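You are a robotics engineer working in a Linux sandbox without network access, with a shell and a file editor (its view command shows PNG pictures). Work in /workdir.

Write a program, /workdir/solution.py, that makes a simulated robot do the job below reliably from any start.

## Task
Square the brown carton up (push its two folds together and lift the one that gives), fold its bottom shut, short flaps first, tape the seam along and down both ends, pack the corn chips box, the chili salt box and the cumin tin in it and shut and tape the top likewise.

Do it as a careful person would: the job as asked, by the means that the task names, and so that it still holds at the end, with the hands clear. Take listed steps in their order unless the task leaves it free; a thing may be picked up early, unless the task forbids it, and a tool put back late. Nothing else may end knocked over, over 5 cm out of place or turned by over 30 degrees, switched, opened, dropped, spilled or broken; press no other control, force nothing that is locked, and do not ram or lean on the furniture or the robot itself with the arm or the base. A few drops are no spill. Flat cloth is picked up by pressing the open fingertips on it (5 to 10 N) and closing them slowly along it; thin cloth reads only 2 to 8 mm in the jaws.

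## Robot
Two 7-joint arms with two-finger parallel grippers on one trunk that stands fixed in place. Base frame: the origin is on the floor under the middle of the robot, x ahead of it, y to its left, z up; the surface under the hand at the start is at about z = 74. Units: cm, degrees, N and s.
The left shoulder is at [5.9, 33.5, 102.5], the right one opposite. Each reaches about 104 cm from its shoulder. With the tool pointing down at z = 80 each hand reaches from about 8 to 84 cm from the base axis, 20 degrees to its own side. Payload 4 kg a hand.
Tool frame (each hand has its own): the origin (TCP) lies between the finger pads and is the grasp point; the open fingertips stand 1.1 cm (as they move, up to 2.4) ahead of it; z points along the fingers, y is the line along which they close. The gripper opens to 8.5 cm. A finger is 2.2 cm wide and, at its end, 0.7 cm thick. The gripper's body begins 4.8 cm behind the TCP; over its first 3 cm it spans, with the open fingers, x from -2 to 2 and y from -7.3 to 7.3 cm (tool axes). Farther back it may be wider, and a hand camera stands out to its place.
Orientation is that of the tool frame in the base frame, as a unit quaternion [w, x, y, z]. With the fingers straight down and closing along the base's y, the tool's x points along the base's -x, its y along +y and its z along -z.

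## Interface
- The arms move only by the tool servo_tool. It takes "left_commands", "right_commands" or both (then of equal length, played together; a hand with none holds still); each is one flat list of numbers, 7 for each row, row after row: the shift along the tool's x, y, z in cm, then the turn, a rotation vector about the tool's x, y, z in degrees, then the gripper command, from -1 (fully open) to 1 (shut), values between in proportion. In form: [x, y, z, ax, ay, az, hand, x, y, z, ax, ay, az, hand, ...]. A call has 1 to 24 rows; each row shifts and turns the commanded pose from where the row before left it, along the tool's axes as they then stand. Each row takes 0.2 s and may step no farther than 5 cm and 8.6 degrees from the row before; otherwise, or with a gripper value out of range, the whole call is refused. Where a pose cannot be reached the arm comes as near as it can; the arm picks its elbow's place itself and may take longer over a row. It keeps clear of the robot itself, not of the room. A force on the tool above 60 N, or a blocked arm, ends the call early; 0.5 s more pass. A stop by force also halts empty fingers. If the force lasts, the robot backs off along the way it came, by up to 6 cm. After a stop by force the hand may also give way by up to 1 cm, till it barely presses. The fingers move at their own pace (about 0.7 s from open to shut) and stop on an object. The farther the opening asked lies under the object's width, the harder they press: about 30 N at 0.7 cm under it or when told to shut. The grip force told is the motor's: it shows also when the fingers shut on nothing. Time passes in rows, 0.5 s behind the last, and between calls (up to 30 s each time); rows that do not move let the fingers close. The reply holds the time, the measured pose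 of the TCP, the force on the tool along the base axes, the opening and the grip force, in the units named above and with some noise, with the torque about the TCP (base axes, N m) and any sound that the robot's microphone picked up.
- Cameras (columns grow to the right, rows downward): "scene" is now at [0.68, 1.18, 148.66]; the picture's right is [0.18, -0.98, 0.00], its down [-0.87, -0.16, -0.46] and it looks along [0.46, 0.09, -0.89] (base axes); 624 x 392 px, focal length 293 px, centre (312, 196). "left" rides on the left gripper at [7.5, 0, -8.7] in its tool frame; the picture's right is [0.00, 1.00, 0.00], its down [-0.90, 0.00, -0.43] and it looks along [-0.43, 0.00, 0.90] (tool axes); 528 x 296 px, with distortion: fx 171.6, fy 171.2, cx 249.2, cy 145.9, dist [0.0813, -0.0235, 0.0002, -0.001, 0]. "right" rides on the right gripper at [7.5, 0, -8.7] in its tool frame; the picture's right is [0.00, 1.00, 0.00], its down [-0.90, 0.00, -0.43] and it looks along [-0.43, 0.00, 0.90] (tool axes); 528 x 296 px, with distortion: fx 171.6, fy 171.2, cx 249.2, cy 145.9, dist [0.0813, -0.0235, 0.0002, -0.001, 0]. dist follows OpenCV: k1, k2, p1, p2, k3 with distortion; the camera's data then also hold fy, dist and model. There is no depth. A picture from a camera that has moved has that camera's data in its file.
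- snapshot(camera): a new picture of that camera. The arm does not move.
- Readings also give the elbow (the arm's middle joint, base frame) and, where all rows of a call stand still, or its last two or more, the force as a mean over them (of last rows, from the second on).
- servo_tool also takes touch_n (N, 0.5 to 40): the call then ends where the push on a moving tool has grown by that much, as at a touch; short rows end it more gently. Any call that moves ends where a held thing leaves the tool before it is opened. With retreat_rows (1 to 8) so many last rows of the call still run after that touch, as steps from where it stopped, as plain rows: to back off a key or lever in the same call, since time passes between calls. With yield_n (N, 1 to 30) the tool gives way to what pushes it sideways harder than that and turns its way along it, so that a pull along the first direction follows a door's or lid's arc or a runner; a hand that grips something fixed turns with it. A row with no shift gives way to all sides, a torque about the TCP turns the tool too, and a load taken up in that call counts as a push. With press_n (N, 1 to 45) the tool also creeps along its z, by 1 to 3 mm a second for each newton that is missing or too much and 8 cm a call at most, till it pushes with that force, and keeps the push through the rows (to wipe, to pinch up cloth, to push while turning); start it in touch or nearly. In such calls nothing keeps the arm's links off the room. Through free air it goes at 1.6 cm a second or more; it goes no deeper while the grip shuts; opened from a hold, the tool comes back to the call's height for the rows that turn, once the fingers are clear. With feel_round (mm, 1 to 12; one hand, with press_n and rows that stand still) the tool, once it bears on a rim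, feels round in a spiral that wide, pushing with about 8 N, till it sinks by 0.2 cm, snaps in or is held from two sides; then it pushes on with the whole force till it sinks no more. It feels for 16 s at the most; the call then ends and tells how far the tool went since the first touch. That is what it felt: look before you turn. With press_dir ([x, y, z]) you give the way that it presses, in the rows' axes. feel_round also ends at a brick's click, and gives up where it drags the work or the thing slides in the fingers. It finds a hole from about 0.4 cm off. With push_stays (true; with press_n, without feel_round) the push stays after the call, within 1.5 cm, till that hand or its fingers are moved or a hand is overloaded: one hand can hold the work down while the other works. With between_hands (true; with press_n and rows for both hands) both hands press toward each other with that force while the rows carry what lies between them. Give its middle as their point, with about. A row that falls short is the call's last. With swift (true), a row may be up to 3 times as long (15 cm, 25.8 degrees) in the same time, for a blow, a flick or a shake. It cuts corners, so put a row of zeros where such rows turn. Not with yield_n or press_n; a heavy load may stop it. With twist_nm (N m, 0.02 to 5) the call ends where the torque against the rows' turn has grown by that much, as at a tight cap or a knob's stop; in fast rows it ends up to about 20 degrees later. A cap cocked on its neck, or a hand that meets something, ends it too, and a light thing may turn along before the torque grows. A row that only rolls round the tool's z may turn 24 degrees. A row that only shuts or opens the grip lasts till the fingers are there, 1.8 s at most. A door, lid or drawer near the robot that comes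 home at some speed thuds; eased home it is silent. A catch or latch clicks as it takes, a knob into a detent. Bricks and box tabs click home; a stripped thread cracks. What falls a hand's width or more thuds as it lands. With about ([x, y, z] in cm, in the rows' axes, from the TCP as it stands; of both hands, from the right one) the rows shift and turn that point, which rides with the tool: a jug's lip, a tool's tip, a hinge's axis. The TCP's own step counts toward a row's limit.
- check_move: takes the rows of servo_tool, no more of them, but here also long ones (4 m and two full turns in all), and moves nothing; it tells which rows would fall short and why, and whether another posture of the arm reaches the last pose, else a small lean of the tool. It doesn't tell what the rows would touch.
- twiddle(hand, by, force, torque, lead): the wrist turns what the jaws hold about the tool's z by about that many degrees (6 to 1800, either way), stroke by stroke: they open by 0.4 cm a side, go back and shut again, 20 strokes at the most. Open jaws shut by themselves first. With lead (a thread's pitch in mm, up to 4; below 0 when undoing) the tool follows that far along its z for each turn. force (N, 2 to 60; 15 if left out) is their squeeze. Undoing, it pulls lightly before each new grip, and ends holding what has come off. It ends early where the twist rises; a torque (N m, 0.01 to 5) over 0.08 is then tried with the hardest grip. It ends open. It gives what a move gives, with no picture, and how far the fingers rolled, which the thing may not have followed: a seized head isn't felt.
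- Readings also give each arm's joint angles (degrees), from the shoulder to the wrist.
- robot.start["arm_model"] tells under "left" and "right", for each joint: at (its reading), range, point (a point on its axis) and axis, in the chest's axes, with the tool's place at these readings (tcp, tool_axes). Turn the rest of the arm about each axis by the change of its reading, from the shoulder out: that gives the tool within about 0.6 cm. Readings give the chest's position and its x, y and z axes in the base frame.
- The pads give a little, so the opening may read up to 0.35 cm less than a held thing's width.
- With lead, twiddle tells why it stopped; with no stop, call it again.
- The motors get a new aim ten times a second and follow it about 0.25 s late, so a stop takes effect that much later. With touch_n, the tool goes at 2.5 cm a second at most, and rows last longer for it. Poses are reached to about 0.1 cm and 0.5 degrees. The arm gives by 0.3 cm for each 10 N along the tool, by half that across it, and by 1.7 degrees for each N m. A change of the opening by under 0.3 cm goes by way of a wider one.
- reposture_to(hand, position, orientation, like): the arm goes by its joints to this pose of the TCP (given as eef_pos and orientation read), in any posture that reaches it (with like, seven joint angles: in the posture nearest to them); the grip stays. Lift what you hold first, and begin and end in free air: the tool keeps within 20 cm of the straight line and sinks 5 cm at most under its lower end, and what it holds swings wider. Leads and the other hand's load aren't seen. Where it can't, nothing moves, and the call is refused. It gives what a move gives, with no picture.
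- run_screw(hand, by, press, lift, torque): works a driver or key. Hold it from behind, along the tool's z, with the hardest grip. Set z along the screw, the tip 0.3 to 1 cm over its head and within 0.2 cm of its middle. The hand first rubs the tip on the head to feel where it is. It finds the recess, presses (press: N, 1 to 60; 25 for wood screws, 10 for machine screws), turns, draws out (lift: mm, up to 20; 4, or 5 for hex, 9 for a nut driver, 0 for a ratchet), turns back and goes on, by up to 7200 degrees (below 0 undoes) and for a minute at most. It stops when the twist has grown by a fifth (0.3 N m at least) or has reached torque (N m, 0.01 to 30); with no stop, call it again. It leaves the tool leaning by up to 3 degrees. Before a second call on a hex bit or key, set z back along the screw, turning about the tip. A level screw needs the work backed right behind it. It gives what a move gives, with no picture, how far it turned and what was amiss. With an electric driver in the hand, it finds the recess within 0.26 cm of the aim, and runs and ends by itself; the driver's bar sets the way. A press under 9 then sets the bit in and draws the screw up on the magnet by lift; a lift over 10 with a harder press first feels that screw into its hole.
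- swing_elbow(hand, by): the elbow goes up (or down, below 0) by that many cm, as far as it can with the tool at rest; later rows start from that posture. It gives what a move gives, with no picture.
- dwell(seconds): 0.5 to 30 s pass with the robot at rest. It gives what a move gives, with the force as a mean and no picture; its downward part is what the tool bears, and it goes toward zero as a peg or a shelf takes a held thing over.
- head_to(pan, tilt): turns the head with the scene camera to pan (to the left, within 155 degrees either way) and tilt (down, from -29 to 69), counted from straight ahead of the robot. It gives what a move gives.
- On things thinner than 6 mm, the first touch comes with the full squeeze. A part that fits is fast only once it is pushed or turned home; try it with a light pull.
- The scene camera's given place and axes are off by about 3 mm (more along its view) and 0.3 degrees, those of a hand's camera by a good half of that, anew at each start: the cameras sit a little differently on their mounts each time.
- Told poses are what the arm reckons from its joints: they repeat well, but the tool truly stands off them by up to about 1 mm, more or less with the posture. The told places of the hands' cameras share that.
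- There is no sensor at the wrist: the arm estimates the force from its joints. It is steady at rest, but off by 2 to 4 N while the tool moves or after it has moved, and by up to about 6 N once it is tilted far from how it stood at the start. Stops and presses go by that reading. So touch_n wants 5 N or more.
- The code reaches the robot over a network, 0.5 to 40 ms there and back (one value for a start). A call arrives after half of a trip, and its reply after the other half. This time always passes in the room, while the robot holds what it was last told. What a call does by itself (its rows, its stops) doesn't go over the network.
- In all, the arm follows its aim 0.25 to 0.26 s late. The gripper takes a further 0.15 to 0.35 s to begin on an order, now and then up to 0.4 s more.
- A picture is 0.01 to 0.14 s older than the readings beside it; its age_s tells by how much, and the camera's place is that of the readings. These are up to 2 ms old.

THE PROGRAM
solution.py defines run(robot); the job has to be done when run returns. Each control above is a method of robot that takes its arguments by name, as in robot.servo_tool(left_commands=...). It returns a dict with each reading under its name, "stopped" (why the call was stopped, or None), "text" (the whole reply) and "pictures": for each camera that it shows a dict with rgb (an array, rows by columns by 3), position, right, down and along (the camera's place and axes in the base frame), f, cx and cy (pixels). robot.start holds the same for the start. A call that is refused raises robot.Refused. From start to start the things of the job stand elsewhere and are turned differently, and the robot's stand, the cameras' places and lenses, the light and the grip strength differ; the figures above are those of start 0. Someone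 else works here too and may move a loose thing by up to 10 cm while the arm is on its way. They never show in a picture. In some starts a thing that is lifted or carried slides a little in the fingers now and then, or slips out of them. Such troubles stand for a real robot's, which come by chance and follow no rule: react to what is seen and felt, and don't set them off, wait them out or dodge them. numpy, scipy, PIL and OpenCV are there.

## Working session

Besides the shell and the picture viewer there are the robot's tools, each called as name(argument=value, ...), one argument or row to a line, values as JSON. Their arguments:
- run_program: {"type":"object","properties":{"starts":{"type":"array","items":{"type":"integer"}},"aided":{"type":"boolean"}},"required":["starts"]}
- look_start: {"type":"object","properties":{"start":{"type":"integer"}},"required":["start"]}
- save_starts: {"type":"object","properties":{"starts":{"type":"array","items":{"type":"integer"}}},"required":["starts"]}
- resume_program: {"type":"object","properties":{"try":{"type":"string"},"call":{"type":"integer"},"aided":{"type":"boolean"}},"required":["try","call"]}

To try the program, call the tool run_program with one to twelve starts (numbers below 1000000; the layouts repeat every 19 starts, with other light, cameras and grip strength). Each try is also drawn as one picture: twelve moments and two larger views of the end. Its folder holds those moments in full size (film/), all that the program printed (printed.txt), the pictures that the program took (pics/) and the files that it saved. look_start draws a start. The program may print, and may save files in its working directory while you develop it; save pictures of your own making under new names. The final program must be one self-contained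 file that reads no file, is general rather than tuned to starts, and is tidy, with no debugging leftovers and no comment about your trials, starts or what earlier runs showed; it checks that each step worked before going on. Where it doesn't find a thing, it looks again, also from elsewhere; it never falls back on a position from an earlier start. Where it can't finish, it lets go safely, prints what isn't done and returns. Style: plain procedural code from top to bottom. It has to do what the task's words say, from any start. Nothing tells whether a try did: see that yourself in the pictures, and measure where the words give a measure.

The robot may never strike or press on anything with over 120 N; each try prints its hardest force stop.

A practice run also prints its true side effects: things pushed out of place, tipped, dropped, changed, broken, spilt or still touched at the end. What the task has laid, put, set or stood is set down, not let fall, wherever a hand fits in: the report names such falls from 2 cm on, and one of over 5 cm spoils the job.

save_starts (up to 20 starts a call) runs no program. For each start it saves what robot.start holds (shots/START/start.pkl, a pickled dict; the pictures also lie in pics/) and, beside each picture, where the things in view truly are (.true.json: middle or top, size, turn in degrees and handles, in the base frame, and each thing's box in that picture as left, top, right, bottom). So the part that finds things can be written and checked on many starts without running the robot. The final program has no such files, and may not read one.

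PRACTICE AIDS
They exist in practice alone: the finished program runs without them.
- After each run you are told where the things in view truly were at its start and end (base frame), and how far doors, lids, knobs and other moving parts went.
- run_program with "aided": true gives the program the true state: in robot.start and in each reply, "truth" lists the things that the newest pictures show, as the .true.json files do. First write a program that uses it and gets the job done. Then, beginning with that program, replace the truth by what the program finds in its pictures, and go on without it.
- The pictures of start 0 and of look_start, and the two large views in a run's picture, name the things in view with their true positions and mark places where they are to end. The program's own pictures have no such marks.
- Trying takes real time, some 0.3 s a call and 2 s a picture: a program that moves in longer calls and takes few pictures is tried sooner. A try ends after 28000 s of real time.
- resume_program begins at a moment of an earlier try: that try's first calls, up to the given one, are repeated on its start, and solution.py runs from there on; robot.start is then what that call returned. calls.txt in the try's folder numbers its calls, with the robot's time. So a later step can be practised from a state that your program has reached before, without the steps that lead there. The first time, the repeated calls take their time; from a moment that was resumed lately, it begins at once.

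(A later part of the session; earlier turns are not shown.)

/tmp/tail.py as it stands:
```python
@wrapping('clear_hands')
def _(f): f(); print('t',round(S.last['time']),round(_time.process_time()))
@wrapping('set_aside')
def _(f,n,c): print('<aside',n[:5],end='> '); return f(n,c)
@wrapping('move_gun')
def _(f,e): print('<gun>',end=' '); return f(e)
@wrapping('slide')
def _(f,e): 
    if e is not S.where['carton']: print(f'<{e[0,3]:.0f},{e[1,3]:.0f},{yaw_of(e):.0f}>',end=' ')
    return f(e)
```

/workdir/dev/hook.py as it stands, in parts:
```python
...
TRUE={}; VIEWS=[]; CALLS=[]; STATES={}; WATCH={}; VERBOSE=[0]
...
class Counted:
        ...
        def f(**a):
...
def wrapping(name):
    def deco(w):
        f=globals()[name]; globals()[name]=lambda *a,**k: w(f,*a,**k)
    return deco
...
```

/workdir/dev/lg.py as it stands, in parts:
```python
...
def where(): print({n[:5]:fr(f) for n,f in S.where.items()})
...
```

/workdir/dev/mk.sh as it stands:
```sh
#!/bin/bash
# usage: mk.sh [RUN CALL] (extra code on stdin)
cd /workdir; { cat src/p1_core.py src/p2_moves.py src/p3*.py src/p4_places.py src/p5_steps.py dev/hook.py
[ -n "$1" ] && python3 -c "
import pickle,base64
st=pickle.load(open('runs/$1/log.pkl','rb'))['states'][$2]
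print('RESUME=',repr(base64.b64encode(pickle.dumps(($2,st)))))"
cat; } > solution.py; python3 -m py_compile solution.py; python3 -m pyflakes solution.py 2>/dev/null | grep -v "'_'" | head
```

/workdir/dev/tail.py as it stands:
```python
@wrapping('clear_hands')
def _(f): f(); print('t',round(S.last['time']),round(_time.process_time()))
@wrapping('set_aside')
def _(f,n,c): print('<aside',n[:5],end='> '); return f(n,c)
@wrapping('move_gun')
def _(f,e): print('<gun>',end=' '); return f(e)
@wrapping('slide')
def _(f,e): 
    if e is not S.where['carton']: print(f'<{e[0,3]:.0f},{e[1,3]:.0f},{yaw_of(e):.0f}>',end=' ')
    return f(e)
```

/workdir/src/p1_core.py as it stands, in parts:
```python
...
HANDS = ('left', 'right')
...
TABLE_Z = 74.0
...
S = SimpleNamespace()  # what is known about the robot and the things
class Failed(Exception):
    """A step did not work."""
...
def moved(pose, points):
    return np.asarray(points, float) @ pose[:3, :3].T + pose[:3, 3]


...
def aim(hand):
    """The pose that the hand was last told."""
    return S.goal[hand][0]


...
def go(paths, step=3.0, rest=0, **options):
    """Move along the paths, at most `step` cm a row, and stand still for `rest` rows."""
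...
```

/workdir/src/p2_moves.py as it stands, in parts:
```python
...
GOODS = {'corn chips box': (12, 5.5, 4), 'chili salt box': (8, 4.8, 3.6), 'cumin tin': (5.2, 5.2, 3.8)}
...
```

View /workdir/runs/087_start112/film.png

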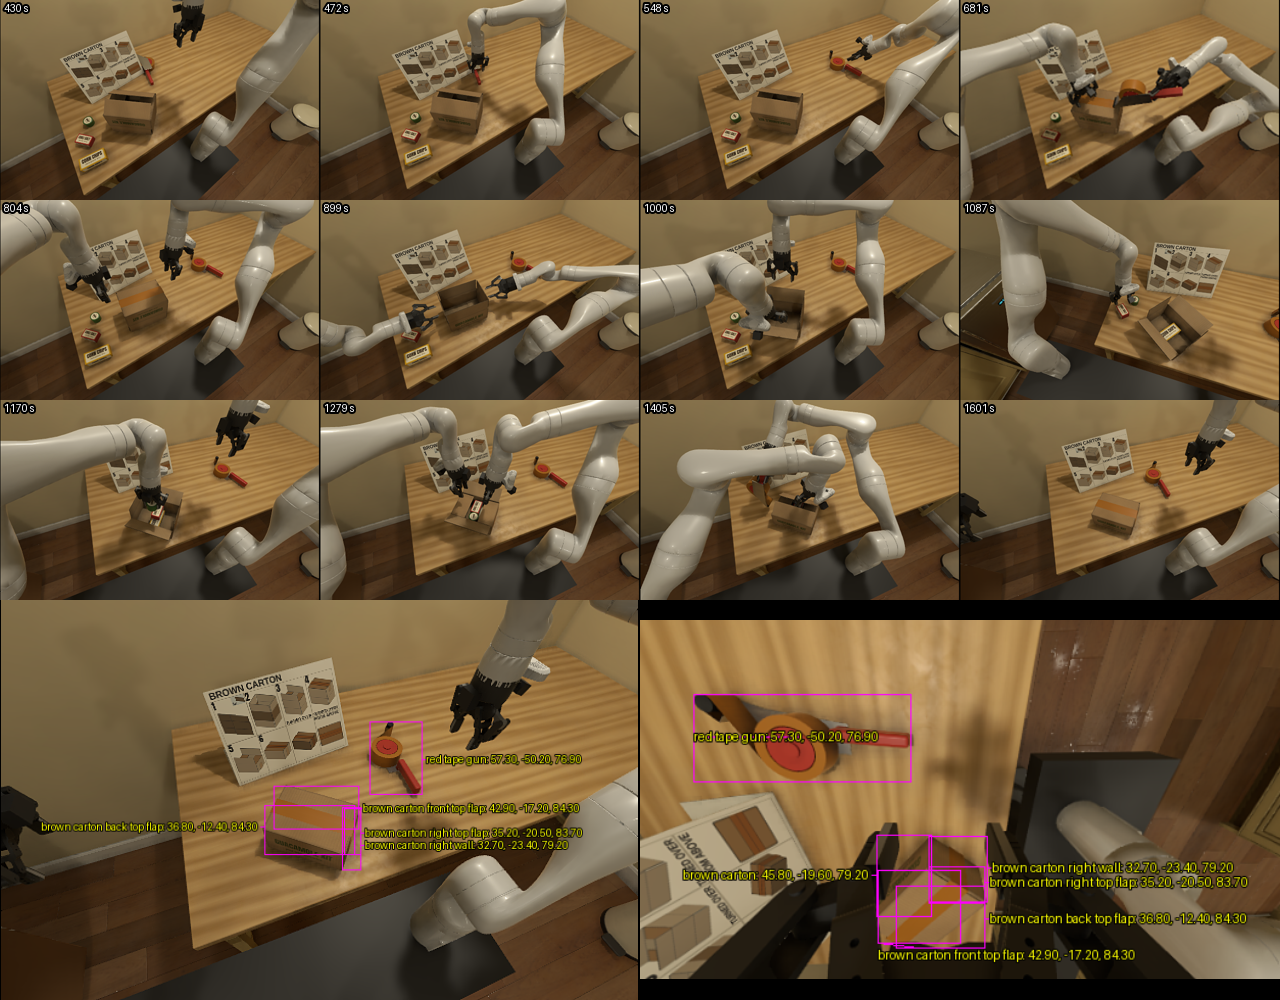

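```bash
cd /workdir && cat dev/drop.py; ls runs | tr '\n' ' '; echo; grep -l "slipped" runs/*/printed.txt | while read f; do echo "$f: $(grep slipped $f | tr '\n' ';' | cut -c1-200) || $(tail -1 $f | cut -c1-100)"; done
```

```text
@wrapping('hold_lid')
def _(f,*a):
    go({'right':[(aim('right'),6)]},rest=8); raise SystemExit
@wrapping('play')
def _(f,rows,**o):
    if rows['right'][-1][1]==6 and S.held['right']: empty('right')
    return f(rows,**o)
@wrapping('attempt')
def _(f,what,step,*a):
    try: f(what,step,1)
    except SystemExit: pass
    withdraw(); [park(h) for h in HANDS]; turn_head(0); take_view('scene'); raise SystemExit
002_start0 003_start0 004_start0 005_start0 006_start0 007_start0 008_start0 009_start0 010_start0 011_start0 012_start0 013_start0 014_start0 015_start0 016_start0 017_start0 018_start0 019_start0 020_start0 021_start0 022_start0 023_start0 024_start0 025_start0 026_start0 027_start0 028_start0 029_start0 030_start0 031_start0 032_start0 033_start0 034_start0 035_start0 036_start0 037_start0 038_start0 039_start0 040_start0 041_start0 042_start0 043_start0 044_start0 045_start0 046_start0 047_start0 048_start0 049_start0 050_start1 050_start2 050_start3 050_start4 051_start20 051_start21 051_start25 051_start28 051_start29 051_start30 052_start20 053_start20 054_start20 055_start20 056_start20 057_start20 058_start20 059_start20 060_start10 060_start3 060_start6 061_start20 061_start25 061_start29 061_start3 062_start20 062_start25 062_start29 062_start3 063_start40 063_start42 063_start43 063_start45 064_start43 065_start43 066_start46 066_start47 066_start49 066_start50 067_start48 067_start51 067_start52 067_start53 068_start46 069_start46 070_start46 071_start54 071_start55 071_start56 071_start57 072_start56 073_start56 074_start56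 075_start56 076_start56 077_start56 078_start62 078_start67 078_start72 078_start75 079_start77 079_start78 079_start83 079_start84 079_start88 079_start90 080_start100 080_start102 080_start105 080_start97 081_start106 081_start108 081_start110 081_start112 081_start115 081_start117 083_start112 084_start112 085_start112 086_start0 086_start28 086_start30 086_start4 086_start52 086_start6 087_start112 
runs/062_start25/printed.txt: pack the chili salt box: the chili salt box has slipped from the left hand; || The carton is packed and taped shut.
runs/062_start29/printed.txt: fold the short bottom flaps: the chili salt box has slipped from the right hand; || Not done: fold the short bottom flaps; fold the long bottom flaps; tape the bottom; turn the top up;
runs/062_start3/printed.txt: tape the top: the tape gun has slipped from the right hand; || The carton is packed and taped shut.
runs/066_start50/printed.txt: put the tape gun back: the tape gun has slipped from the right hand; || The carton is packed and taped shut.
runs/067_start48/printed.txt: tape the bottom: the tape gun has slipped from the right hand; || Not done: tape the bottom; turn the top up; spread the flaps; pack the corn chips box; pack the chil
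runs/067_start52/printed.txt: pack the cumin tin: the cumin tin has slipped from the left hand; || The carton is packed and taped shut.
runs/071_start54/printed.txt: turn the top up: the tape gun has slipped from the right hand;pack the chili salt box: the chili salt box has slipped from the right hand; || The carton is packed and taped shut.
runs/071_start55/printed.txt: turn the top up: the tape gun has slipped from the right hand; || The carton is packed and taped shut.
runs/078_start72/printed.txt: square the carton up: the tape gun has slipped from the right hand;put the tape gun back: the tape gun has slipped from the right hand; || The carton is packed and taped shut.
runs/079_start77/printed.txt: pack the corn chips box: the corn chips box has slipped from the left hand; || The carton is packed and taped shut.
runs/079_start88/printed.txt: pack the corn chips box: the corn chips box has slipped from the left hand; || The carton is packed and taped shut.
runs/079_start90/printed.txt: turn the top up: the tape gun has slipped from the right hand; || The carton is packed and taped shut.
runs/080_start105/printed.txt: spread the flaps: the chili salt box has slipped from the left hand; || The carton is packed and taped shut.
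runs/081_start108/printed.txt: pack the chili salt box: the chili salt box has slipped from the left hand; || The carton is packed and taped shut.
runs/081_start112/printed.txt: tape the bottom: the tape gun has slipped from the right hand; || Not done: tape the bottom; turn the top up; spread the flaps; pack the corn chips box; pack the chil
runs/081_start117/printed.txt: pack the corn chips box: the corn chips box has slipped from the left hand; || The carton is packed and taped shut.
```

```bash
cd /workdir && cat > dev/gdrops.py <<'E'
RNG=np.random.default_rng(); LEFT={n:2 for n in GOODS}; ROWS=[None]
@wrapping('pick_up')
def _(f,name,hand,path,size):
    ROWS[0]=None
    if LEFT.get(name,0)>0 and S.stance=='top': LEFT[name]-=1; ROWS[0]=int(RNG.uniform(6,62))
    return f(name,hand,path,size)
@wrapping('play')
def _(f,rows,**o):
    hand=next((h for h in HANDS if S.held[h] in GOODS),None)
    if hand and ROWS[0] is not None:
        n=len(rows[hand])
        if ROWS[0]<n:
            k=ROWS[0]; ROWS[0]=None; name=S.held[hand]; w=S.size[name][1]+0.9
            rows={h:[(p,w if h==hand and i>=k else j) for i,(p,j) in enumerate(path[:k+5])] for h,path in rows.items()}
            S.held[hand]=None; f(rows,**o); go({},rest=4); p=aim(hand)[:3,3]; S.held[hand]=name
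            print(f'\nDROP {name[:5]} #{S.robot.n} at',p-Z*TABLE_Z,'in carton frame',moved(np.linalg.inv(S.where['carton']),p)[:2],end=' ')
            go({hand:[(aim(hand),0)]},rest=6); raise Failed('dropped but still held')
        ROWS[0]-=n
    return f(rows,**o)
@wrapping('survey')
def _(f):
    try: f()
    finally:
        if S.doubtful:
            print('   true',[(t['name'][:5],t['centre'],t['yaw'],t.get('tilt')) for t in TRUE.values() if t['name'] in S.doubtful-{'tape gun'}],'\n   seen',{n[:5]:(S.size[n][2],np.round(S.where[n][:2,3])) for n in GOODS if n in S.where},[n[:5] for n in S.packed])
E
cat dev/tail.py dev/gdrops.py | dev/mk.sh
```

```text
(no output)
```

run_program(
  starts=[5,7,8,9,11,12],
  aided=true,
)

```text
start 5: the program ran to its end; ended at 2842 s after 1122 calls; force stops 0; side effects: kit salt was dropped, not set down; chili salt box was let fall 10 cm into its place; picture: runs/088_start5/film.png
truly, at the start (base frame, cm): brown carton middle [40.7, -16.7, 74.2], turned -109.0 degrees; corn chips box middle [39.2, 17.3, 76.0], turned 171.0 degrees; brown carton inside top [36.5, -15.3, 81.8], turned -109.0 degrees; chili salt box middle [41.3, 6.3, 75.8], turned -124.0 degrees; cumin tin middle [55.6, -2.1, 75.9], turned 13.0 degrees; brown carton back top flap middle [44.3, -33.8, 75.1], turned to 0.0 degrees (shut 90.0, open 0.0); brown carton front top flap middle [49.1, -19.6, 74.2], turned to 0.0 degrees (shut 90.0, open 0.0); brown carton left top flap middle [49.9, -16.2, 74.8], turned to 0.0 degrees (shut 90.0, open 0.0); brown carton back wall middle [35.9, -30.9, 75.1], turned to 178.0 degrees (shut 90.0, open 0.0); brown carton left wall middle [41.8, -13.4, 74.8], turned to 2.0 degrees (shut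 90.0, open 0.0); brown carton back bottom flap middle [27.4, -28.1, 75.1], turned to 0.0 degrees (shut 90.0, open 0.0); brown carton front bottom flap middle [32.3, -13.9, 74.2], turned to 0.0 degrees (shut 90.0, open 0.0); brown carton left bottom flap middle [33.8, -10.7, 74.8], turned to 0.0 degrees (shut 90.0, open 0.0); red tape gun middle [55.2, -48.6, 76.9], turned -1.0 degrees; carton leaflet middle [76.6, -12.0, 87.3], turned -97.0 degrees
truly, at the end (base frame, cm): brown carton middle [46.0, -20.1, 79.2], turned -128.0 degrees; corn chips box middle [39.4, -14.7, 76.3], turned 142.0 degrees; chili salt box middle [42.2, -17.1, 80.1], turned 142.0 degrees; cumin tin middle [37.1, -12.8, 80.2], turned -37.0 degrees; brown carton front top flap middle [43.7, -18.3, 86.7], turned to 50.6 degrees (shut 90.0, open 0.0); brown carton right top flap middle [35.6, -21.1, 83.7], turned to 92.5 degrees (shut 90.0, open 0.0); brown carton right wall middle [33.1, -24.0, 79.2], turned to 90.8 degrees (shut 90.0, open 0.0); brown carton back top flap middle [36.4, -12.2, 86.7], turned to 50.8 degrees (shut 90.0, open 0.0)
truly, parts that move: brown carton back top flap turns from 90 (shut) to 0 (open) degrees: 0 at the start, -97 to 90.4 on the way, 50.8 at the end; brown carton front top flap turns from 90 (shut) to 0 (open) degrees: 0 at the start, -97.6 to 90.4 on the way, 50.6 at the end; brown carton left top flap turns from 90 (shut) to 0 (open) degrees: 0 at the start, 0 to 151.1 on the way, 91.7 at the end; brown carton back wall turns from 90 (shut) to 0 (open) degrees: 178 at the start, 46.6 to 178 on the way, 89.2 at the end; brown carton left wall turns from 90 (shut) to 0 (open) degrees: 2 at the start, 2 to 133.4 on the way, 90.8 at the end; brown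 carton back bottom flap turns from 90 (shut) to 0 (open) degrees: 0 at the start, 0 to 90.5 on the way, 90 at the end; brown carton front bottom flap turns from 90 (shut) to 0 (open) degrees: 0 at the start, 0 to 90.6 on the way, 90 at the end; brown carton left bottom flap turns from 90 (shut) to 0 (open) degrees: 0 at the start, 0 to 147.2 on the way, 89.7 at the end
ONE 
   see tape gun c105 #882 NONE 
   true [('corn ', [39.4, -14.7, 76.3], 142.0, 180), ('chili', [42.2, -17.1, 80.1], 142.0, 0), ('cumin', [37.1, -12.8, 80.2], -37.0, 0)] 
   seen {} ['cumin', 'corn ', 'chili']
tape the top: cannot find the tape gun
   see tape gun c108 #892 NONE 
   see tape gun c109 #896 NONE 
   see tape gun c110 #902 NONE 
   see tape gun c111 #907 NONE 
   see tape gun c112 #914 NONE 
   see tape gun c113 #928 NONE 
   true [('corn ', [39.4, -14.7, 76.3], 142.0, 180), ('chili', [42.2, -17.1, 80.1], 142.0, 0), ('cumin', [37.1, -12.8, 80.2], -37.0, 0)] 
   seen {} ['cumin', 'corn ', 'chili']
tape the top: cannot find the tape gun
   see tape gun c116 #938 NONE 
   see tape gun c117 #942 NONE 
   see tape gun c118 #948 NONE 
   see tape gun c119 #953 NONE 
   see tape gun c120 #960 NONE 
   see tape gun c121 #975 NONE 
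   true [('corn ', [39.4, -14.7, 76.3], 142.0, 180), ('chili', [42.2, -17.1, 80.1], 142.0, 0), ('cumin', [37.1, -12.8, 80.2], -37.0, 0)] 
   seen {} ['cumin', 'corn ', 'chili']
tape the top: cannot find the tape gun
lth#979 pttgb#979    FAIL #979 return_gun
put the tape gun back: the tape gun is not at its place
   see tape gun c124 #985 NONE 
   see tape gun c125 #989 NONE 
   see tape gun c126 #995 NONE 
   see tape gun c127 #1000 NONE 
   see tape gun c128 #1007 NONE 
   see tape gun c129 #1023 NONE 
   true [('corn ', [39.4, -14.7, 76.3], 142.0, 180), ('chili', [42.2, -17.1, 80.1], 142.0, 0), ('cumin', [37.1, -12.8, 80.2], -37.0, 0)] 
   seen {} ['cumin', 'corn ', 'chili']
put the tape gun back: cannot find the tape gun
   see tape gun c132 #1033 NONE 
   see tape gun c133 #1037 NONE 
   see tape gun c134 #1045 NONE 
   see tape gun c135 #1050 NONE 
   see tape gun c136 #1057 NONE 
   see tape gun c137 #1071 NONE 
   true [('corn ', [39.4, -14.7, 76.3], 142.0, 180), ('chili', [42.2, -17.1, 80.1], 142.0, 0), ('cumin', [37.1, -12.8, 80.2], -37.0, 0)] 
   seen {} ['cumin', 'corn ', 'chili']
put the tape gun back: cannot find the tape gun
   see tape gun c140 #1081 NONE 
   see tape gun c141 #1085 NONE 
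   see tape gun c142 #1091 NONE 
   see tape gun c143 #1096 NONE 
   see tape gun c144 #1103 NONE 
   see tape gun c145 #1118 NONE 
   true [('corn ', [39.4, -14.7, 76.3], 142.0, 180), ('chili', [42.2, -17.1, 80.1], 142.0, 0), ('cumin', [37.1, -12.8, 80.2], -37.0, 0)] 
   seen {} ['cumin', 'corn ', 'chili']
put the tape gun back: cannot find the tape gun
cth#1122 t 2842 1196
Not done: tape the top; put the tape gun back

start 7: the program ran to its end; ended at 1795 s after 924 calls; force stops 0; side effects: kit salt was dropped, not set down; chili salt box was let fall 16 cm into its place; picture: runs/088_start7/film.png
truly, at the start (base frame, cm): brown carton middle [36.9, -10.5, 74.2], turned -79.0 degrees; corn chips box middle [39.7, 8.8, 76.0], turned -177.0 degrees; brown carton inside top [32.6, -11.4, 81.8], turned -79.0 degrees; chili salt box middle [48.1, 21.0, 75.8], turned -14.0 degrees; cumin tin middle [53.9, 10.5, 75.9], turned -58.0 degrees; brown carton back wall middle [39.9, -25.2, 75.1], turned to 178.0 degrees (shut 90.0, open 0.0); brown carton back top flap middle [48.6, -23.4, 75.1], turned to 0.0 degrees (shut 90.0, open 0.0); brown carton front top flap middle [45.7, -8.7, 74.2], turned to 0.0 degrees (shut 90.0, open 0.0); brown carton left wall middle [36.3, -7.0, 74.8], turned to 2.0 degrees (shut 90.0, open 0.0); brown carton left top flap middle [44.6, -5.3, 74.8], turned to 0.0 degrees (shut 90.0, open 0.0); brown carton back bottom flap middle [31.2, -26.9, 75.1], turned to 0.0 degrees (shut 90.0, open 0.0); carton leaflet middle [75.1, -3.1, 87.3], turned -102.0 degrees; brown carton front bottom flap middle [28.2, -12.2, 74.2], turned to 0.0 degrees (shut 90.0, open 0.0); brown carton left bottom flap middle [27.9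, -8.7, 74.8], turned to 0.0 degrees (shut 90.0, open 0.0); red tape gun middle [50.6, -44.8, 76.9], turned 7.0 degrees
truly, at the end (base frame, cm): brown carton middle [45.9, -19.9, 79.2], turned -126.0 degrees; red tape gun middle [50.9, -44.8, 76.9], turned 18.0 degrees; brown carton right top flap middle [35.5, -21.2, 83.8], turned to 91.5 degrees (shut 90.0, open 0.0); brown carton right wall middle [33.2, -24.2, 79.2], turned to 91.7 degrees (shut 90.0, open 0.0); brown carton front top flap middle [42.8, -17.7, 84.3], turned to 90.4 degrees (shut 90.0, open 0.0); brown carton back top flap middle [36.9, -12.7, 84.3], turned to 90.4 degrees (shut 90.0, open 0.0)
truly, parts that move: brown carton back wall turns from 90 (shut) to 0 (open) degrees: 178 at the start, 47.6 to 178 on the way, 88.3 at the end; brown carton back top flap turns from 90 (shut) to 0 (open) degrees: 0 at the start, -99.2 to 90.4 on the way, 90.4 at the end; brown carton front top flap turns from 90 (shut) to 0 (open) degrees: 0 at the start, -97.3 to 90.4 on the way, 90.4 at the end; brown carton left wall turns from 90 (shut) to 0 (open) degrees: 2 at the start, 2 to 132.4 on the way, 91.7 at the end; brown carton left top flap turns from 90 (shut) to 0 (open) degrees: 0 at the start, 0 to 152.6 on the way, 92.7 at the end; brown carton back bottom flap turns from 90 (shut) to 0 (open) degrees: 0 at the start, 0 to 90.4 on the way, 90 at the end; brown carton front bottom flap turns from 90 (shut) to 0 (open) degrees: 0 at the start, 0 to 90.4 on the way, 90 at the end; brown carton left bottom flap turns from 90 (shut) to 0 (open) degrees: 0 at the start, 0 to 154.8 on the way, 90.7 at the end
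osture < travel < take_up < approach < tape
tape the bottom: the tape gun has slipped from the right hand
   true [] 
   seen {'corn ': (4, array([39.,  9.])), 'chili': (3.6, array([48., 21.])), 'cumin': (3.8, array([54., 11.]))} []
[stuck -10.5 nudge 0.0] tttu#351 <42,-18,-96> stf#447 <38,-15,-120> [-56] [-56] ptccb#504    THUD #520

DROP corn  #521 at [37.7  8.8 24.5] in carton frame [-20.  -11.9]    FAIL #522 check_loads < play < go < go < pick_up < move_good < pack
pack the corn chips box: the corn chips box has slipped from the left hand
   true [('corn ', [39.0, 8.9, 76.0], -178.0, 0)] 
   seen {'corn ': (4, array([39.,  9.])), 'chili': (3.6, array([48., 21.])), 'cumin': (3.8, array([54., 11.]))} []
   THUD #541

DROP corn  #542 at [37.   9.1 28.4] in carton frame [-20.3 -12. ]    FAIL #543 check_loads < play < go < go < pick_up < move_good < pack
pack the corn chips box: the corn chips box has slipped from the left hand
   true [('corn ', [38.8, 9.1, 76.0], 174.0, 0)] 
   seen {'corn ': (4, array([39.,  9.])), 'chili': (3.6, array([48., 21.])), 'cumin': (3.8, array([54., 11.]))} []
ptcsb#582    THUD #599

DROP chili #600 at [ 39.6 -15.9  20.6] in carton frame [-0.   2.8]    FAIL #601 check_loads < play < go < go < descend < set_down < move_good < pack
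pack the chili salt box: the chili salt box has slipped from the left hand
   true [('corn ', [37.2, -14.4, 76.4], 149.0, 0), ('chili', [39.7, -16.0, 80.2], -28.0, 0)] 
   seen {'cumin': (3.8, array([54., 11.]))} ['corn ', 'chili']
ptct#610    THUD #619

DROP cumin #620 at [53.7 10.7 16. ] in carton frame [-30.1   1.5]    FAIL #621 check_loads < play < go < go < pick_up < move_good < pack
pack the cumin tin: the cumin tin has slipped from the left hand
   true [('corn ', [37.2, -14.4, 76.4], 149.0, 0), ('chili', [39.7, -16.0, 80.2], -28.0, 0), ('cumin', [54.0, 10.6, 75.9], -71.0, 0)] 
   seen {'cumin': (3.8, array([54., 11.]))} ['corn ', 'chili']
   THUD #641

DROP cumin #642 at [53.8 10.8 23.6] in carton frame [-30.3   1.6]    FAIL #643 check_loads < play < go < go < pick_up < move_good < pack
pack the cumin tin: the cumin tin has slipped from the left hand
   true [('corn ', [37.2, -14.4, 76.4], 149.0, 0), ('chili', [39.7, -16.0, 80.2], -28.0, 0), ('cumin', [53.8, 11.2, 75.9], -69.0, 0)] 
   seen {'cumin': (3.8, array([54., 11.]))} ['corn ', 'chili']
ftstf#685 <40,-15,-130> [92] [92] ftltf#739 [52] [52] ttt#778 [stuck -11.0 nudge 0.0] pttgb#893 cth#913 t 1795 249
The carton is packed and taped shut.

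start 8: the program ran to its end; ended at 1640 s after 841 calls; force stops 0; side effects: kit salt was dropped, not set down; kit cumin was dropped, not set down; chili salt box was let fall 13 cm into its place; cumin tin was let fall 8 cm into its place; picture: runs/088_start8/film.png
truly, at the start (base frame, cm): brown carton middle [42.1, -14.5, 74.2], turned -97.0 degrees; corn chips box middle [37.6, 10.8, 76.0], turned -92.0 degrees; brown carton inside top [37.7, -14.0, 81.8], turned -97.0 degrees; chili salt box middle [60.5, 5.3, 75.8], turned 12.0 degrees; cumin tin middle [48.0, 2.6, 75.9], turned 152.0 degrees; brown carton back top flap middle [49.1, -30.5, 75.1], turned to 0.0 degrees (shut 90.0, open 0.0); brown carton back wall middle [40.3, -29.4, 75.1], turned to 178.0 degrees (shut 90.0, open 0.0); red tape gun middle [58.7, -51.3, 76.9], turned 3.0 degrees; brown carton front top flap middle [50.9, -15.6, 74.2], turned to 0.0 degrees (shut 90.0, open 0.0); brown carton left top flap middle [51.0, -12.1, 74.8], turned to 0.0 degrees (shut 90.0, open 0.0); brown carton back bottom flap middle [31.5, -28.4, 75.1], turned to 0.0 degrees (shut 90.0, open 0.0); brown carton left wall middle [42.5, -11.1, 74.8], turned to 2.0 degrees (shut 90.0, open 0.0); brown carton front bottom flap middle [33.3, -13.5, 74.2], turned to 0.0 degrees (shut 90.0, open 0.0); brown carton left bottom flap middle [34.1, -10.0, 74.8], turned to 0.0 degrees (shut 90.0, open 0.0); carton leaflet middle [83.8, -14.6, 87.3], turned -95.0 degrees
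truly, at the end (base frame, cm): brown carton middle [46.2, -20.0, 79.2], turned -128.0 degrees; chili salt box middle [42.6, -17.2, 80.1], turned -34.0 degrees; brown carton right top flap middle [35.6, -21.1, 83.8], turned to 92.0 degrees (shut 90.0, open 0.0); brown carton right wall middle [33.2, -24.1, 79.2], turned to 90.2 degrees (shut 90.0, open 0.0); red tape gun middle [59.0, -51.6, 76.9], turned 1.0 degrees; brown carton front top flap middle [43.2, -17.7, 84.3], turned to 90.4 degrees (shut 90.0, open 0.0); brown carton back top flap middle [37.1, -12.9, 84.3], turned to 90.4 degrees (shut 90.0, open 0.0)
truly, parts that move: brown carton back top flap turns from 90 (shut) to 0 (open) degrees: 0 at the start, -98.6 to 90.4 on the way, 90.4 at the end; brown carton back wall turns from 90 (shut) to 0 (open) degrees: 178 at the start, 47.3 to 178 on the way, 89.8 at the end; brown carton front top flap turns from 90 (shut) to 0 (open) degrees: 0 at the start, -98.1 to 90.4 on the way, 90.4 at the end; brown carton left top flap turns from 90 (shut) to 0 (open) degrees: 0 at the start, 0 to 151.4 on the way, 91.9 at the end; brown carton back bottom flap turns from 90 (shut) to 0 (open) degrees: 0 at the start, 0 to 90.5 on the way, 89.9 at the end; brown carton left wall turns from 90 (shut) to 0 (open) degrees: 2 at the start, 2 to 132.7 on the way, 90.2 at the end; brown carton front bottom flap turns from 90 (shut) to 0 (open) degrees: 0 at the start, 0 to 90.4 on the way, 90 at the end; brown carton left bottom flap turns from 90 (shut) to 0 (open) degrees: 0 at the start, 0 to 151.8 on the way, 89.7 at the end
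ftt#0    see cumin tin c5 #11  q0.54 s218 err [-0.5 -0.6] 0
stcu#11 ttbu#66 ftsbf#97 <40,-15,-130> [92] [96] ftlbf#154 [56] [56] ttb#190 [stuck -10.5 nudge 0.0] tttu#302 <42,-21,-96> stf#395 <38,-15,-120>    see carton c30 #450 NONE 
   FAIL #450 locate < bend < spread_flaps
spread the flaps: the carton is not to be seen at its place
   see carton c37 #469 top q0.22 s329 err [ 0.2 -0.4] -1
[-56] [-60] ptccb#484 
DROP corn  #497 at [37.6 12.5 22.5] in carton frame [-23.7 -12.9]    FAIL #498 check_loads < play < go < go < pick_up < move_good < pack
pack the corn chips box: the corn chips box has slipped from the left hand
   true [('corn ', [37.7, 10.9, 76.0], -96.0, 0)] 
   seen {'corn ': (4, array([38., 10.])), 'chili': (3.6, array([60.,  5.])), 'cumin': (3.8, array([48.,  3.]))} []
   THUD #521

DROP corn  #522 at [36.9  3.8 28.4] in carton frame [-15.9  -9.2]    FAIL #523 check_loads < play < go < go < move_good < pack
pack the corn chips box: the corn chips box has slipped from the left hand
   true [('corn ', [39.5, 7.3, 76.0], -80.0, 0)] 
   seen {'corn ': (4, array([39.,  8.])), 'chili': (3.6, array([60.,  5.])), 'cumin': (3.8, array([48.,  3.]))} []
ptcsb#563    THUD #579

DROP chili #580 at [ 39.7 -16.   19.1] in carton frame [-0.   2.8]    FAIL #581 check_loads < play < go < go < descend < set_down < move_good < pack
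pack the chili salt box: the chili salt box has slipped from the left hand
   true [('corn ', [37.1, -14.6, 76.4], -30.0, 0), ('chili', [39.9, -16.1, 80.2], -26.0, 0)] 
   seen {'cumin': (3.8, array([48.,  3.]))} ['corn ', 'chili']
ptct#591 
DROP cumin #606 at [ 33.7 -12.6  12.3] in carton frame [ 0.  -4.1]    FAIL #607 check_loads < play < go < go < descend < set_down < move_good < pack
pack the cumin tin: the cumin tin has slipped from the left hand
   true [('corn ', [37.0, -14.5, 76.4], -30.0, 0), ('chili', [39.9, -16.0, 80.2], -26.0, 0), ('cumin', [33.7, -12.5, 80.3], 126.0, 0)] 
   seen {} ['corn ', 'cumin', 'chili']
ftstf#616 <40,-15,-130> [92] [92] ftltf#662 [52] [56] ttt#699    see carton c76 #726 top q0.24 s338 err [ 0.3 -0.3] -1
[stuck -10.8 nudge 0.0] pttgb#810 cth#831 t 1640 203
The carton is packed and taped shut.

start 9: the program ran to its end; ended at 1917 s after 972 calls; force stops 0; side effects: kit salt was dropped, not set down; chili salt box was let fall 19 cm into its place; picture: runs/088_start9/film.png
truly, at the start (base frame, cm): brown carton middle [51.8, -14.3, 74.2], turned -88.0 degrees; corn chips box middle [32.9, -2.1, 76.0], turned -3.0 degrees; brown carton inside top [47.4, -14.4, 81.8], turned -88.0 degrees; chili salt box middle [38.0, 6.2, 75.8], turned -1.0 degrees; cumin tin middle [52.2, 7.2, 75.9], turned -15.0 degrees; brown carton back wall middle [52.5, -29.2, 75.1], turned to 178.0 degrees (shut 90.0, open 0.0); brown carton back bottom flap middle [43.6, -29.6, 75.1], turned to 0.0 degrees (shut 90.0, open 0.0); brown carton front bottom flap middle [43.0, -14.6, 74.2], turned to 0.0 degrees (shut 90.0, open 0.0); brown carton back top flap middle [61.3, -28.9, 75.1], turned to 0.0 degrees (shut 90.0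, open 0.0); brown carton left wall middle [51.7, -10.8, 74.8], turned to 2.0 degrees (shut 90.0, open 0.0); brown carton left bottom flap middle [43.2, -11.1, 74.8], turned to 0.0 degrees (shut 90.0, open 0.0); brown carton front top flap middle [60.7, -13.9, 74.2], turned to 0.0 degrees (shut 90.0, open 0.0); brown carton left top flap middle [60.2, -10.4, 74.8], turned to 0.0 degrees (shut 90.0, open 0.0); red tape gun middle [51.9, -46.2, 76.9], turned -13.0 degrees; carton leaflet middle [85.0, -13.6, 87.3], turned -81.0 degrees
truly, at the end (base frame, cm): brown carton middle [47.7, -19.7, 79.2], turned -128.0 degrees; red tape gun middle [52.0, -46.2, 76.9], turned -13.0 degrees; brown carton right top flap middle [37.2, -20.7, 83.8], turned to 91.9 degrees (shut 90.0, open 0.0); brown carton right wall middle [34.8, -23.7, 79.2], turned to 90.3 degrees (shut 90.0, open 0.0); brown carton front top flap middle [44.7, -17.3, 84.3], turned to 90.4 degrees (shut 90.0, open 0.0); brown carton back top flap middle [38.7, -12.5, 84.3], turned to 90.4 degrees (shut 90.0, open 0.0)
truly, parts that move: brown carton back wall turns from 90 (shut) to 0 (open) degrees: 178 at the start, 47 to 178 on the way, 89.7 at the end; brown carton back bottom flap turns from 90 (shut) to 0 (open) degrees: 0 at the start, 0 to 90.4 on the way, 90 at the end; brown carton front bottom flap turns from 90 (shut) to 0 (open) degrees: 0 at the start, 0 to 90.5 on the way, 90 at the end; brown carton back top flap turns from 90 (shut) to 0 (open) degrees: 0 at the start, -97.6 to 90.5 on the way, 90.4 at the end; brown carton left wall turns from 90 (shut) to 0 (open) degrees: 2 at the start, 2 to 133 on the way, 90.3 at the end; brown carton left bottom flap turns from 90 (shut) to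 0 (open) degrees: 0 at the start, 0 to 151.1 on the way, 89.7 at the end; brown carton front top flap turns from 90 (shut) to 0 (open) degrees: 0 at the start, -98.8 to 90.4 on the way, 90.4 at the end; brown carton left top flap turns from 90 (shut) to 0 (open) degrees: 0 at the start, 0 to 151.4 on the way, 92.1 at the end
ftt#0 stcu#10 <gun>    grip #21 [ 0.6  0.4 -1.8] [0.1 6.6 1.3]
ttbu#100 ftsbf#131 <40,-18,-130> [96] [96] ftlbf#183 [56] [56] ttb#219 [stuck -11.2 nudge 0.0] tttu#329 <42,-24,-96> stf#432 <41,-27,-120> [-60] [-56] ptccb#488    THUD #502

DROP corn  #503 at [30.8 -1.8 26.4] in carton frame [-15.8 -21.3]    FAIL #504 check_loads < play < go < go < pick_up < move_good < pack
pack the corn chips box: the corn chips box has slipped from the right hand
   true [('corn ', [32.5, -2.0, 76.0], -20.0, 0)] 
   seen {'corn ': (4, array([33., -2.])), 'chili': (3.6, array([38.,  6.])), 'cumin': (3.8, array([53.,  7.]))} []

DROP corn  #529 at [30.6 -1.1 19.5] in carton frame [-16.5 -21.7]    FAIL #530 check_loads < play < go < go < pick_up < move_good < pack
pack the corn chips box: the corn chips box has slipped from the right hand
   true [('corn ', [31.8, -2.4, 76.0], -6.0, 0)] 
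   seen {'corn ': (4, array([32., -2.])), 'chili': (3.6, array([38.,  6.])), 'cumin': (3.8, array([53.,  7.]))} []
ptcsb#575    THUD #594

DROP chili #595 at [ 43.1 -28.   23.1] in carton frame [-0.   2.8]    FAIL #596 check_loads < play < go < go < descend < set_down < move_good < pack
pack the chili salt box: the chili salt box has slipped from the right hand
   true [('corn ', [40.6, -26.6, 76.4], -31.0, 0), ('chili', [43.0, -28.0, 80.2], -30.0, 0)] 
   seen {'cumin': (3.8, array([52.,  7.]))} ['corn ', 'chili']
ptct#606    THUD #616

DROP cumin #617 at [ 41.6 -15.2  23.6] in carton frame [-10.2  -5. ]    FAIL #618 check_loads < play < go < go < move_good < pack
pack the cumin tin: the cumin tin has slipped from the left hand
   true [('corn ', [40.6, -26.6, 76.4], -31.0, 0), ('chili', [43.0, -28.0, 80.2], -30.0, 0), ('cumin', [43.0, -10.9, 75.9], -25.0, 0)] 
   seen {'cumin': (3.8, array([ 43., -11.]))} ['corn ', 'chili']
<38,-30,-120>    THUD #673

DROP cumin #674 at [ 42.9 -11.2  23.6] in carton frame [-18.5  -5. ]    FAIL #675 check_loads < play < go < go < pick_up < move_good < pack
pack the cumin tin: the cumin tin has slipped from the right hand
   true [('corn ', [37.8, -29.7, 76.4], -31.0, 0), ('chili', [40.2, -31.2, 80.2], -29.0, 0), ('cumin', [42.9, -10.8, 75.9], -32.0, 0)] 
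   seen {'cumin': (3.8, array([ 43., -11.]))} ['corn ', 'chili']
ftstf#718 <42,-15,-130> [92] [92] ftltf#769 [52] [56] ttt#804 [stuck -10.8 nudge 0.0] pttgb#915 <gun>    grip #941 [ 0.7  0.4 -1.8] [0.1 6.6 1.3]
cth#962 t 1917 226
The carton is packed and taped shut.

start 11: the program ran to its end; ended at 1736 s after 863 calls; force stops 0; side effects: kit chips was dropped, not set down; kit cumin was dropped, not set down; kit salt was dropped, not set down; corn chips box was let fall 25 cm into its place; chili salt box was let fall 22 cm into its place; cumin tin was let fall 17 cm into its place; picture: runs/088_start11/film.png
truly, at the start (base frame, cm): brown carton middle [36.0, -11.1, 74.2], turned -64.0 degrees; corn chips box middle [37.9, 11.5, 76.0], turned -123.0 degrees; brown carton inside top [32.0, -13.1, 81.8], turned -64.0 degrees; chili salt box middle [56.2, 13.9, 75.8], turned -120.0 degrees; cumin tin middle [55.8, 22.9, 75.9], turned -86.0 degrees; brown carton back top flap middle [50.6, -20.6, 75.1], turned to 0.0 degrees (shut 90.0, open 0.0); brown carton back wall middle [42.6, -24.6, 75.1], turned to 178.0 degrees (shut 90.0, open 0.0); brown carton front top flap middle [43.9, -7.2, 74.2], turned to 0.0 degrees (shut 90.0, open 0.0); carton leaflet middle [76.5, -17.3, 87.3], turned -90.0 degrees; brown carton left top flap middle [42.0, -4.2, 74.8], turned to 0.0 degrees (shut 90.0, open 0.0); brown carton back bottom flap middle [34.7, -28.5, 75.1], turned to 0.0 degrees (shut 90.0, open 0.0); brown carton left wall middle [34.4, -8.0, 74.8], turned to 2.0 degrees (shut 90.0, open 0.0); red tape gun middle [45.1, -44.4, 76.9], turned 8.0 degrees; brown carton front bottom flap middle [28.0, -15.1, 74.2], turned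 to 0.0 degrees (shut 90.0, open 0.0); brown carton left bottom flap middle [26.8, -11.7, 74.8], turned to 0.0 degrees (shut 90.0, open 0.0)
truly, at the end (base frame, cm): brown carton middle [45.4, -19.6, 79.2], turned -121.0 degrees; corn chips box middle [38.2, -15.4, 76.4], turned 145.0 degrees; chili salt box middle [44.2, -11.7, 77.1], turned 150.0 degrees; cumin tin middle [35.8, -12.5, 80.3], turned -102.0 degrees; red tape gun middle [45.5, -44.5, 76.9], turned 9.0 degrees; brown carton right top flap middle [35.0, -22.0, 84.4], turned to 82.7 degrees (shut 90.0, open 0.0); brown carton right wall middle [33.0, -25.2, 79.3], turned to 89.9 degrees (shut 90.0, open 0.0); brown carton front top flap middle [44.3, -18.9, 87.9], turned to 20.2 degrees (shut 90.0, open 0.0); brown carton back top flap middle [33.3, -12.4, 87.9], turned to 20.4 degrees (shut 90.0, open 0.0)
truly, parts that move: brown carton back top flap turns from 90 (shut) to 0 (open) degrees: 0 at the start, -97.2 to 43.7 on the way, 20.4 at the end; brown carton back wall turns from 90 (shut) to 0 (open) degrees: 178 at the start, 46.6 to 178 on the way, 90.1 at the end; brown carton front top flap turns from 90 (shut) to 0 (open) degrees: 0 at the start, -97.8 to 43.3 on the way, 20.2 at the end; brown carton left top flap turns from 90 (shut) to 0 (open) degrees: 0 at the start, 0 to 124.5 on the way, 82 at the end; brown carton back bottom flap turns from 90 (shut) to 0 (open) degrees: 0 at the start, 0 to 90.5 on the way, 89.9 at the end; brown carton left wall turns from 90 (shut) to 0 (open) degrees: 2 at the start, 2 to 133.4 on the way, 89.9 at the end; brown carton front bottom flap turns from 90 (shut) to 0 (open) degrees: 0 at the start, 0 to 90.6 on the way, 89.9 at the end; brown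 carton left bottom flap turns from 90 (shut) to 0 (open) degrees: 0 at the start, 0 to 149.4 on the way, 89.7 at the end
 ['corn ']
ptcsb#560    THUD #571

DROP chili #572 at [ 40.9 -16.4  25.6] in carton frame [-0.   2.8]    FAIL #573 check_loads < play < go < go < move_good < pack
pack the chili salt box: the chili salt box has slipped from the left hand
   true [('corn ', [37.5, -14.8, 76.4], 146.0, 0), ('chili', [43.5, -11.0, 77.1], 151.0, 90)] 
   seen {'cumin': (3.8, array([56., 23.]))} ['corn ', 'chili']
ptct#582    THUD #594

DROP cumin #595 at [ 34.8 -12.9  23.6] in carton frame [ 0.  -4.1]    FAIL #596 check_loads < play < go < go < move_good < pack
pack the cumin tin: the cumin tin has slipped from the left hand
   true [('corn ', [37.5, -14.8, 76.4], 146.0, 0), ('chili', [43.5, -11.0, 77.1], 151.0, 90), ('cumin', [34.8, -11.8, 80.3], -101.0, 0)] 
   seen {} ['cumin', 'corn ', 'chili']
ftstf#605 [92] [80] ftltf#633    see carton c58 #668 top q0.21 s511 err [0.2 0.1] -0
[20] [16]    FAIL #668 bend < fold_long_flaps
fold the long top flaps: the flaps do not stay as they were bent
   true [('corn ', [37.6, -15.1, 76.4], 146.0, 0), ('chili', [43.6, -11.3, 77.1], 151.0, 90), ('cumin', [35.1, -12.2, 80.3], -101.0, 0)] 
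   seen {} ['cumin', 'corn ', 'chili']
   see carton c63 #716 top q0.22 s508 err [0.1 0.2] 0
[20] [16]    FAIL #716 bend < fold_long_flaps
fold the long top flaps: the flaps do not stay as they were bent
   true [('corn ', [37.8, -15.1, 76.4], 146.0, 0), ('chili', [43.8, -11.3, 77.1], 151.0, 90), ('cumin', [35.3, -12.2, 80.3], -101.0, 0)] 
   seen {} ['cumin', 'corn ', 'chili']
   see carton c68 #757 top q0.22 s508 err [0.2 0.2] -1
[20] [16]    FAIL #757 bend < fold_long_flaps
fold the long top flaps: the flaps do not stay as they were bent
   true [('corn ', [38.0, -15.3, 76.4], 146.0, 0), ('chili', [44.0, -11.5, 77.1], 150.0, 90), ('cumin', [35.6, -12.4, 80.3], -101.0, 0)] 
   seen {} ['cumin', 'corn ', 'chili']
   see carton c72 #787 top q0.25 s194 err [0.1 0.2] -1
   see carton c73 #802 top q0.20 s508 err [0.2 0.1] -0
[24] [20]    FAIL #802 bend < fold_long_flaps
fold the long top flaps: the flaps do not stay as they were bent
lth#802 pttgb#804 <gun>    FAIL #817 check_loads < reposture < travel < take_up < lay_gun < move_gun < return_gun
put the tape gun back: the tape gun has slipped from the right hand
   true [('corn ', [38.2, -15.4, 76.4], 145.0, 0), ('chili', [44.2, -11.7, 77.1], 150.0, 90), ('cumin', [35.8, -12.5, 80.3], -102.0, 0)] 
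   seen {} ['cumin', 'corn ', 'chili']
<gun> cth#861 t 1736 227
Not done: fold the long top flaps; tape the top

start 12: the program ran to its end; ended at 1726 s after 879 calls; force stops 0; side effects: kit salt was dropped, not set down; kit cumin was dropped, not set down; chili salt box was let fall 17 cm into its place; cumin tin was let fall 16 cm into its place; picture: runs/088_start12/film.png
truly, at the start (base frame, cm): brown carton middle [37.6, -9.8, 74.2], turned -87.0 degrees; corn chips box middle [33.7, 19.5, 76.0], turned 68.0 degrees; brown carton inside top [33.2, -10.1, 81.8], turned -87.0 degrees; chili salt box middle [46.6, 15.7, 75.8], turned -68.0 degrees; cumin tin middle [57.3, 13.7, 75.9], turned -43.0 degrees; brown carton back top flap middle [47.3, -24.4, 75.1], turned to 0.0 degrees (shut 90.0, open 0.0); brown carton back wall middle [38.4, -24.8, 75.1], turned to 178.0 degrees (shut 90.0, open 0.0); brown carton front top flap middle [46.5, -9.4, 74.2], turned to 0.0 degrees (shut 90.0, open 0.0); brown carton back bottom flap middle [29.5, -25.3, 75.1], turned to 0.0 degrees (shut 90.0, open 0.0); carton leaflet middle [72.4, -14.9, 87.3], turned -85.0 degrees; brown carton left top flap middle [45.9, -5.9, 74.8], turned to 0.0 degrees (shut 90.0, open 0.0); red tape gun middle [51.0, -48.2, 76.9], turned 0.0 degrees; brown carton left wall middle [37.4, -6.3, 74.8], turned to 2.0 degrees (shut 90.0, open 0.0); brown carton front bottom flap middle [28.7, -10.3, 74.2], turned to 0.0 degrees (shut 90.0, open 0.0); brown carton left bottom flap middle [29.0, -6.8, 74.8], turned to 0.0 degrees (shut 90.0, open 0.0)
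truly, at the end (base frame, cm): brown carton middle [45.9, -20.1, 79.2], turned -129.0 degrees; red tape gun middle [51.3, -48.0, 76.9], turned 12.0 degrees; brown carton right top flap middle [35.4, -21.0, 83.8], turned to 92.3 degrees (shut 90.0, open 0.0); brown carton right wall middle [33.0, -23.9, 79.2], turned to 90.9 degrees (shut 90.0, open 0.0); brown carton front top flap middle [42.9, -17.7, 84.3], turned to 90.4 degrees (shut 90.0, open 0.0); brown carton back top flap middle [37.0, -12.7, 84.3], turned to 90.4 degrees (shut 90.0, open 0.0)
truly, parts that move: brown carton back top flap turns from 90 (shut) to 0 (open) degrees: 0 at the start, -98.2 to 90.4 on the way, 90.4 at the end; brown carton back wall turns from 90 (shut) to 0 (open) degrees: 178 at the start, 47.2 to 178 on the way, 89.1 at the end; brown carton front top flap turns from 90 (shut) to 0 (open) degrees: 0 at the start, -98.3 to 90.4 on the way, 90.4 at the end; brown carton back bottom flap turns from 90 (shut) to 0 (open) degrees: 0 at the start, 0 to 90.5 on the way, 90 at the end; brown carton left top flap turns from 90 (shut) to 0 (open) degrees: 0 at the start, 0 to 151.6 on the way, 92.3 at the end; brown carton left wall turns from 90 (shut) to 0 (open) degrees: 2 at the start, 2 to 132.8 on the way, 90.9 at the end; brown carton front bottom flap turns from 90 (shut) to 0 (open) degrees: 0 at the start, 0 to 90.5 on the way, 90 at the end; brown carton left bottom flap turns from 90 (shut) to 0 (open) degrees: 0 at the start, 0 to 150.5 on the way, 89.7 at the end
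 see corn chips box c38 #482  q0.20 s308 err [0.1 0.2] -2
   THUD #486

DROP corn  #487 at [39.8  8.1 25.4] in carton frame [-18.6 -14. ]    FAIL #488 check_loads < play < go < go < pick_up < move_good < pack
pack the corn chips box: the corn chips box has slipped from the left hand
   true [('corn ', [40.6, 5.8, 76.0], 175.0, 180)] 
   seen {'corn ': (4, array([40.,  6.])), 'chili': (3.6, array([46., 16.])), 'cumin': (3.8, array([57., 14.]))} []
<38,-15,-120>    see carton c48 #538 top q0.17 s276 err [-0.1  0. ] -1
ptcsb#555    THUD #566

DROP chili #567 at [46.8 15.7 16.9] in carton frame [-30.7  -7.9]    FAIL #568 check_loads < play < go < go < pick_up < move_good < pack
pack the chili salt box: the chili salt box has slipped from the left hand
   true [('corn ', [37.9, -14.7, 76.4], -31.0, 180), ('chili', [46.7, 15.8, 75.8], -70.0, 0)] 
   seen {'chili': (3.6, array([47., 16.])), 'cumin': (3.8, array([57., 14.]))} ['corn ']
   THUD #593

DROP chili #594 at [ 39.8 -16.5  21.1] in carton frame [-0.   2.8]    FAIL #595 check_loads < play < go < go < descend < set_down < move_good < pack
pack the chili salt box: the chili salt box has slipped from the left hand
   see carton c60 #605 top q0.25 s421 
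   see chili salt box c62 #605  q0.46 s310 err [-0.9  0.5] 2
   true [('corn ', [38.0, -14.7, 76.4], -31.0, 180), ('chili', [39.9, -16.5, 80.2], -38.0, 0)] 
   seen {'cumin': (3.8, array([57., 14.]))} ['chili', 'corn ']
ptct#605    THUD #615

DROP cumin #616 at [48.4  4.  23.6] in carton frame [-21.5   0.1]    FAIL #617 check_loads < play < go < go < move_good < pack
pack the cumin tin: the cumin tin has slipped from the left hand
   see carton c66 #628 top q0.25 s296 
   true [('corn ', [38.0, -14.7, 76.4], -31.0, 180), ('chili', [39.9, -16.5, 80.2], -38.0, 0), ('cumin', [51.7, 8.0, 75.9], -58.0, 0)] 
   seen {'cumin': (3.8, array([52.,  8.]))} ['chili', 'corn ']
   THUD #640

DROP cumin #641 at [ 35.1 -13.1  23.6] in carton frame [-0.  -4.1]    FAIL #642 check_loads < play < go < go < move_good < pack
pack the cumin tin: the cumin tin has slipped from the left hand
   see cumin tin c72 #651 (5.2, 3.8, 5.2) q0.52 s64 err [-0.3  2. ] 4
   true [('corn ', [37.9, -14.7, 76.4], -31.0, 180), ('chili', [39.7, -16.4, 80.2], -39.0, 0), ('cumin', [33.2, -11.8, 80.9], -116.0, 90)] 
   seen {} ['chili', 'corn ', 'cumin']
ftstf#651 <40,-15,-130> [92] [92] ftltf#696 [56] [56] ttt#731 [stuck -10.8 nudge 0.0] pttgb#847 cth#867 t 1726 215
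The carton is packed and taped shut.
```

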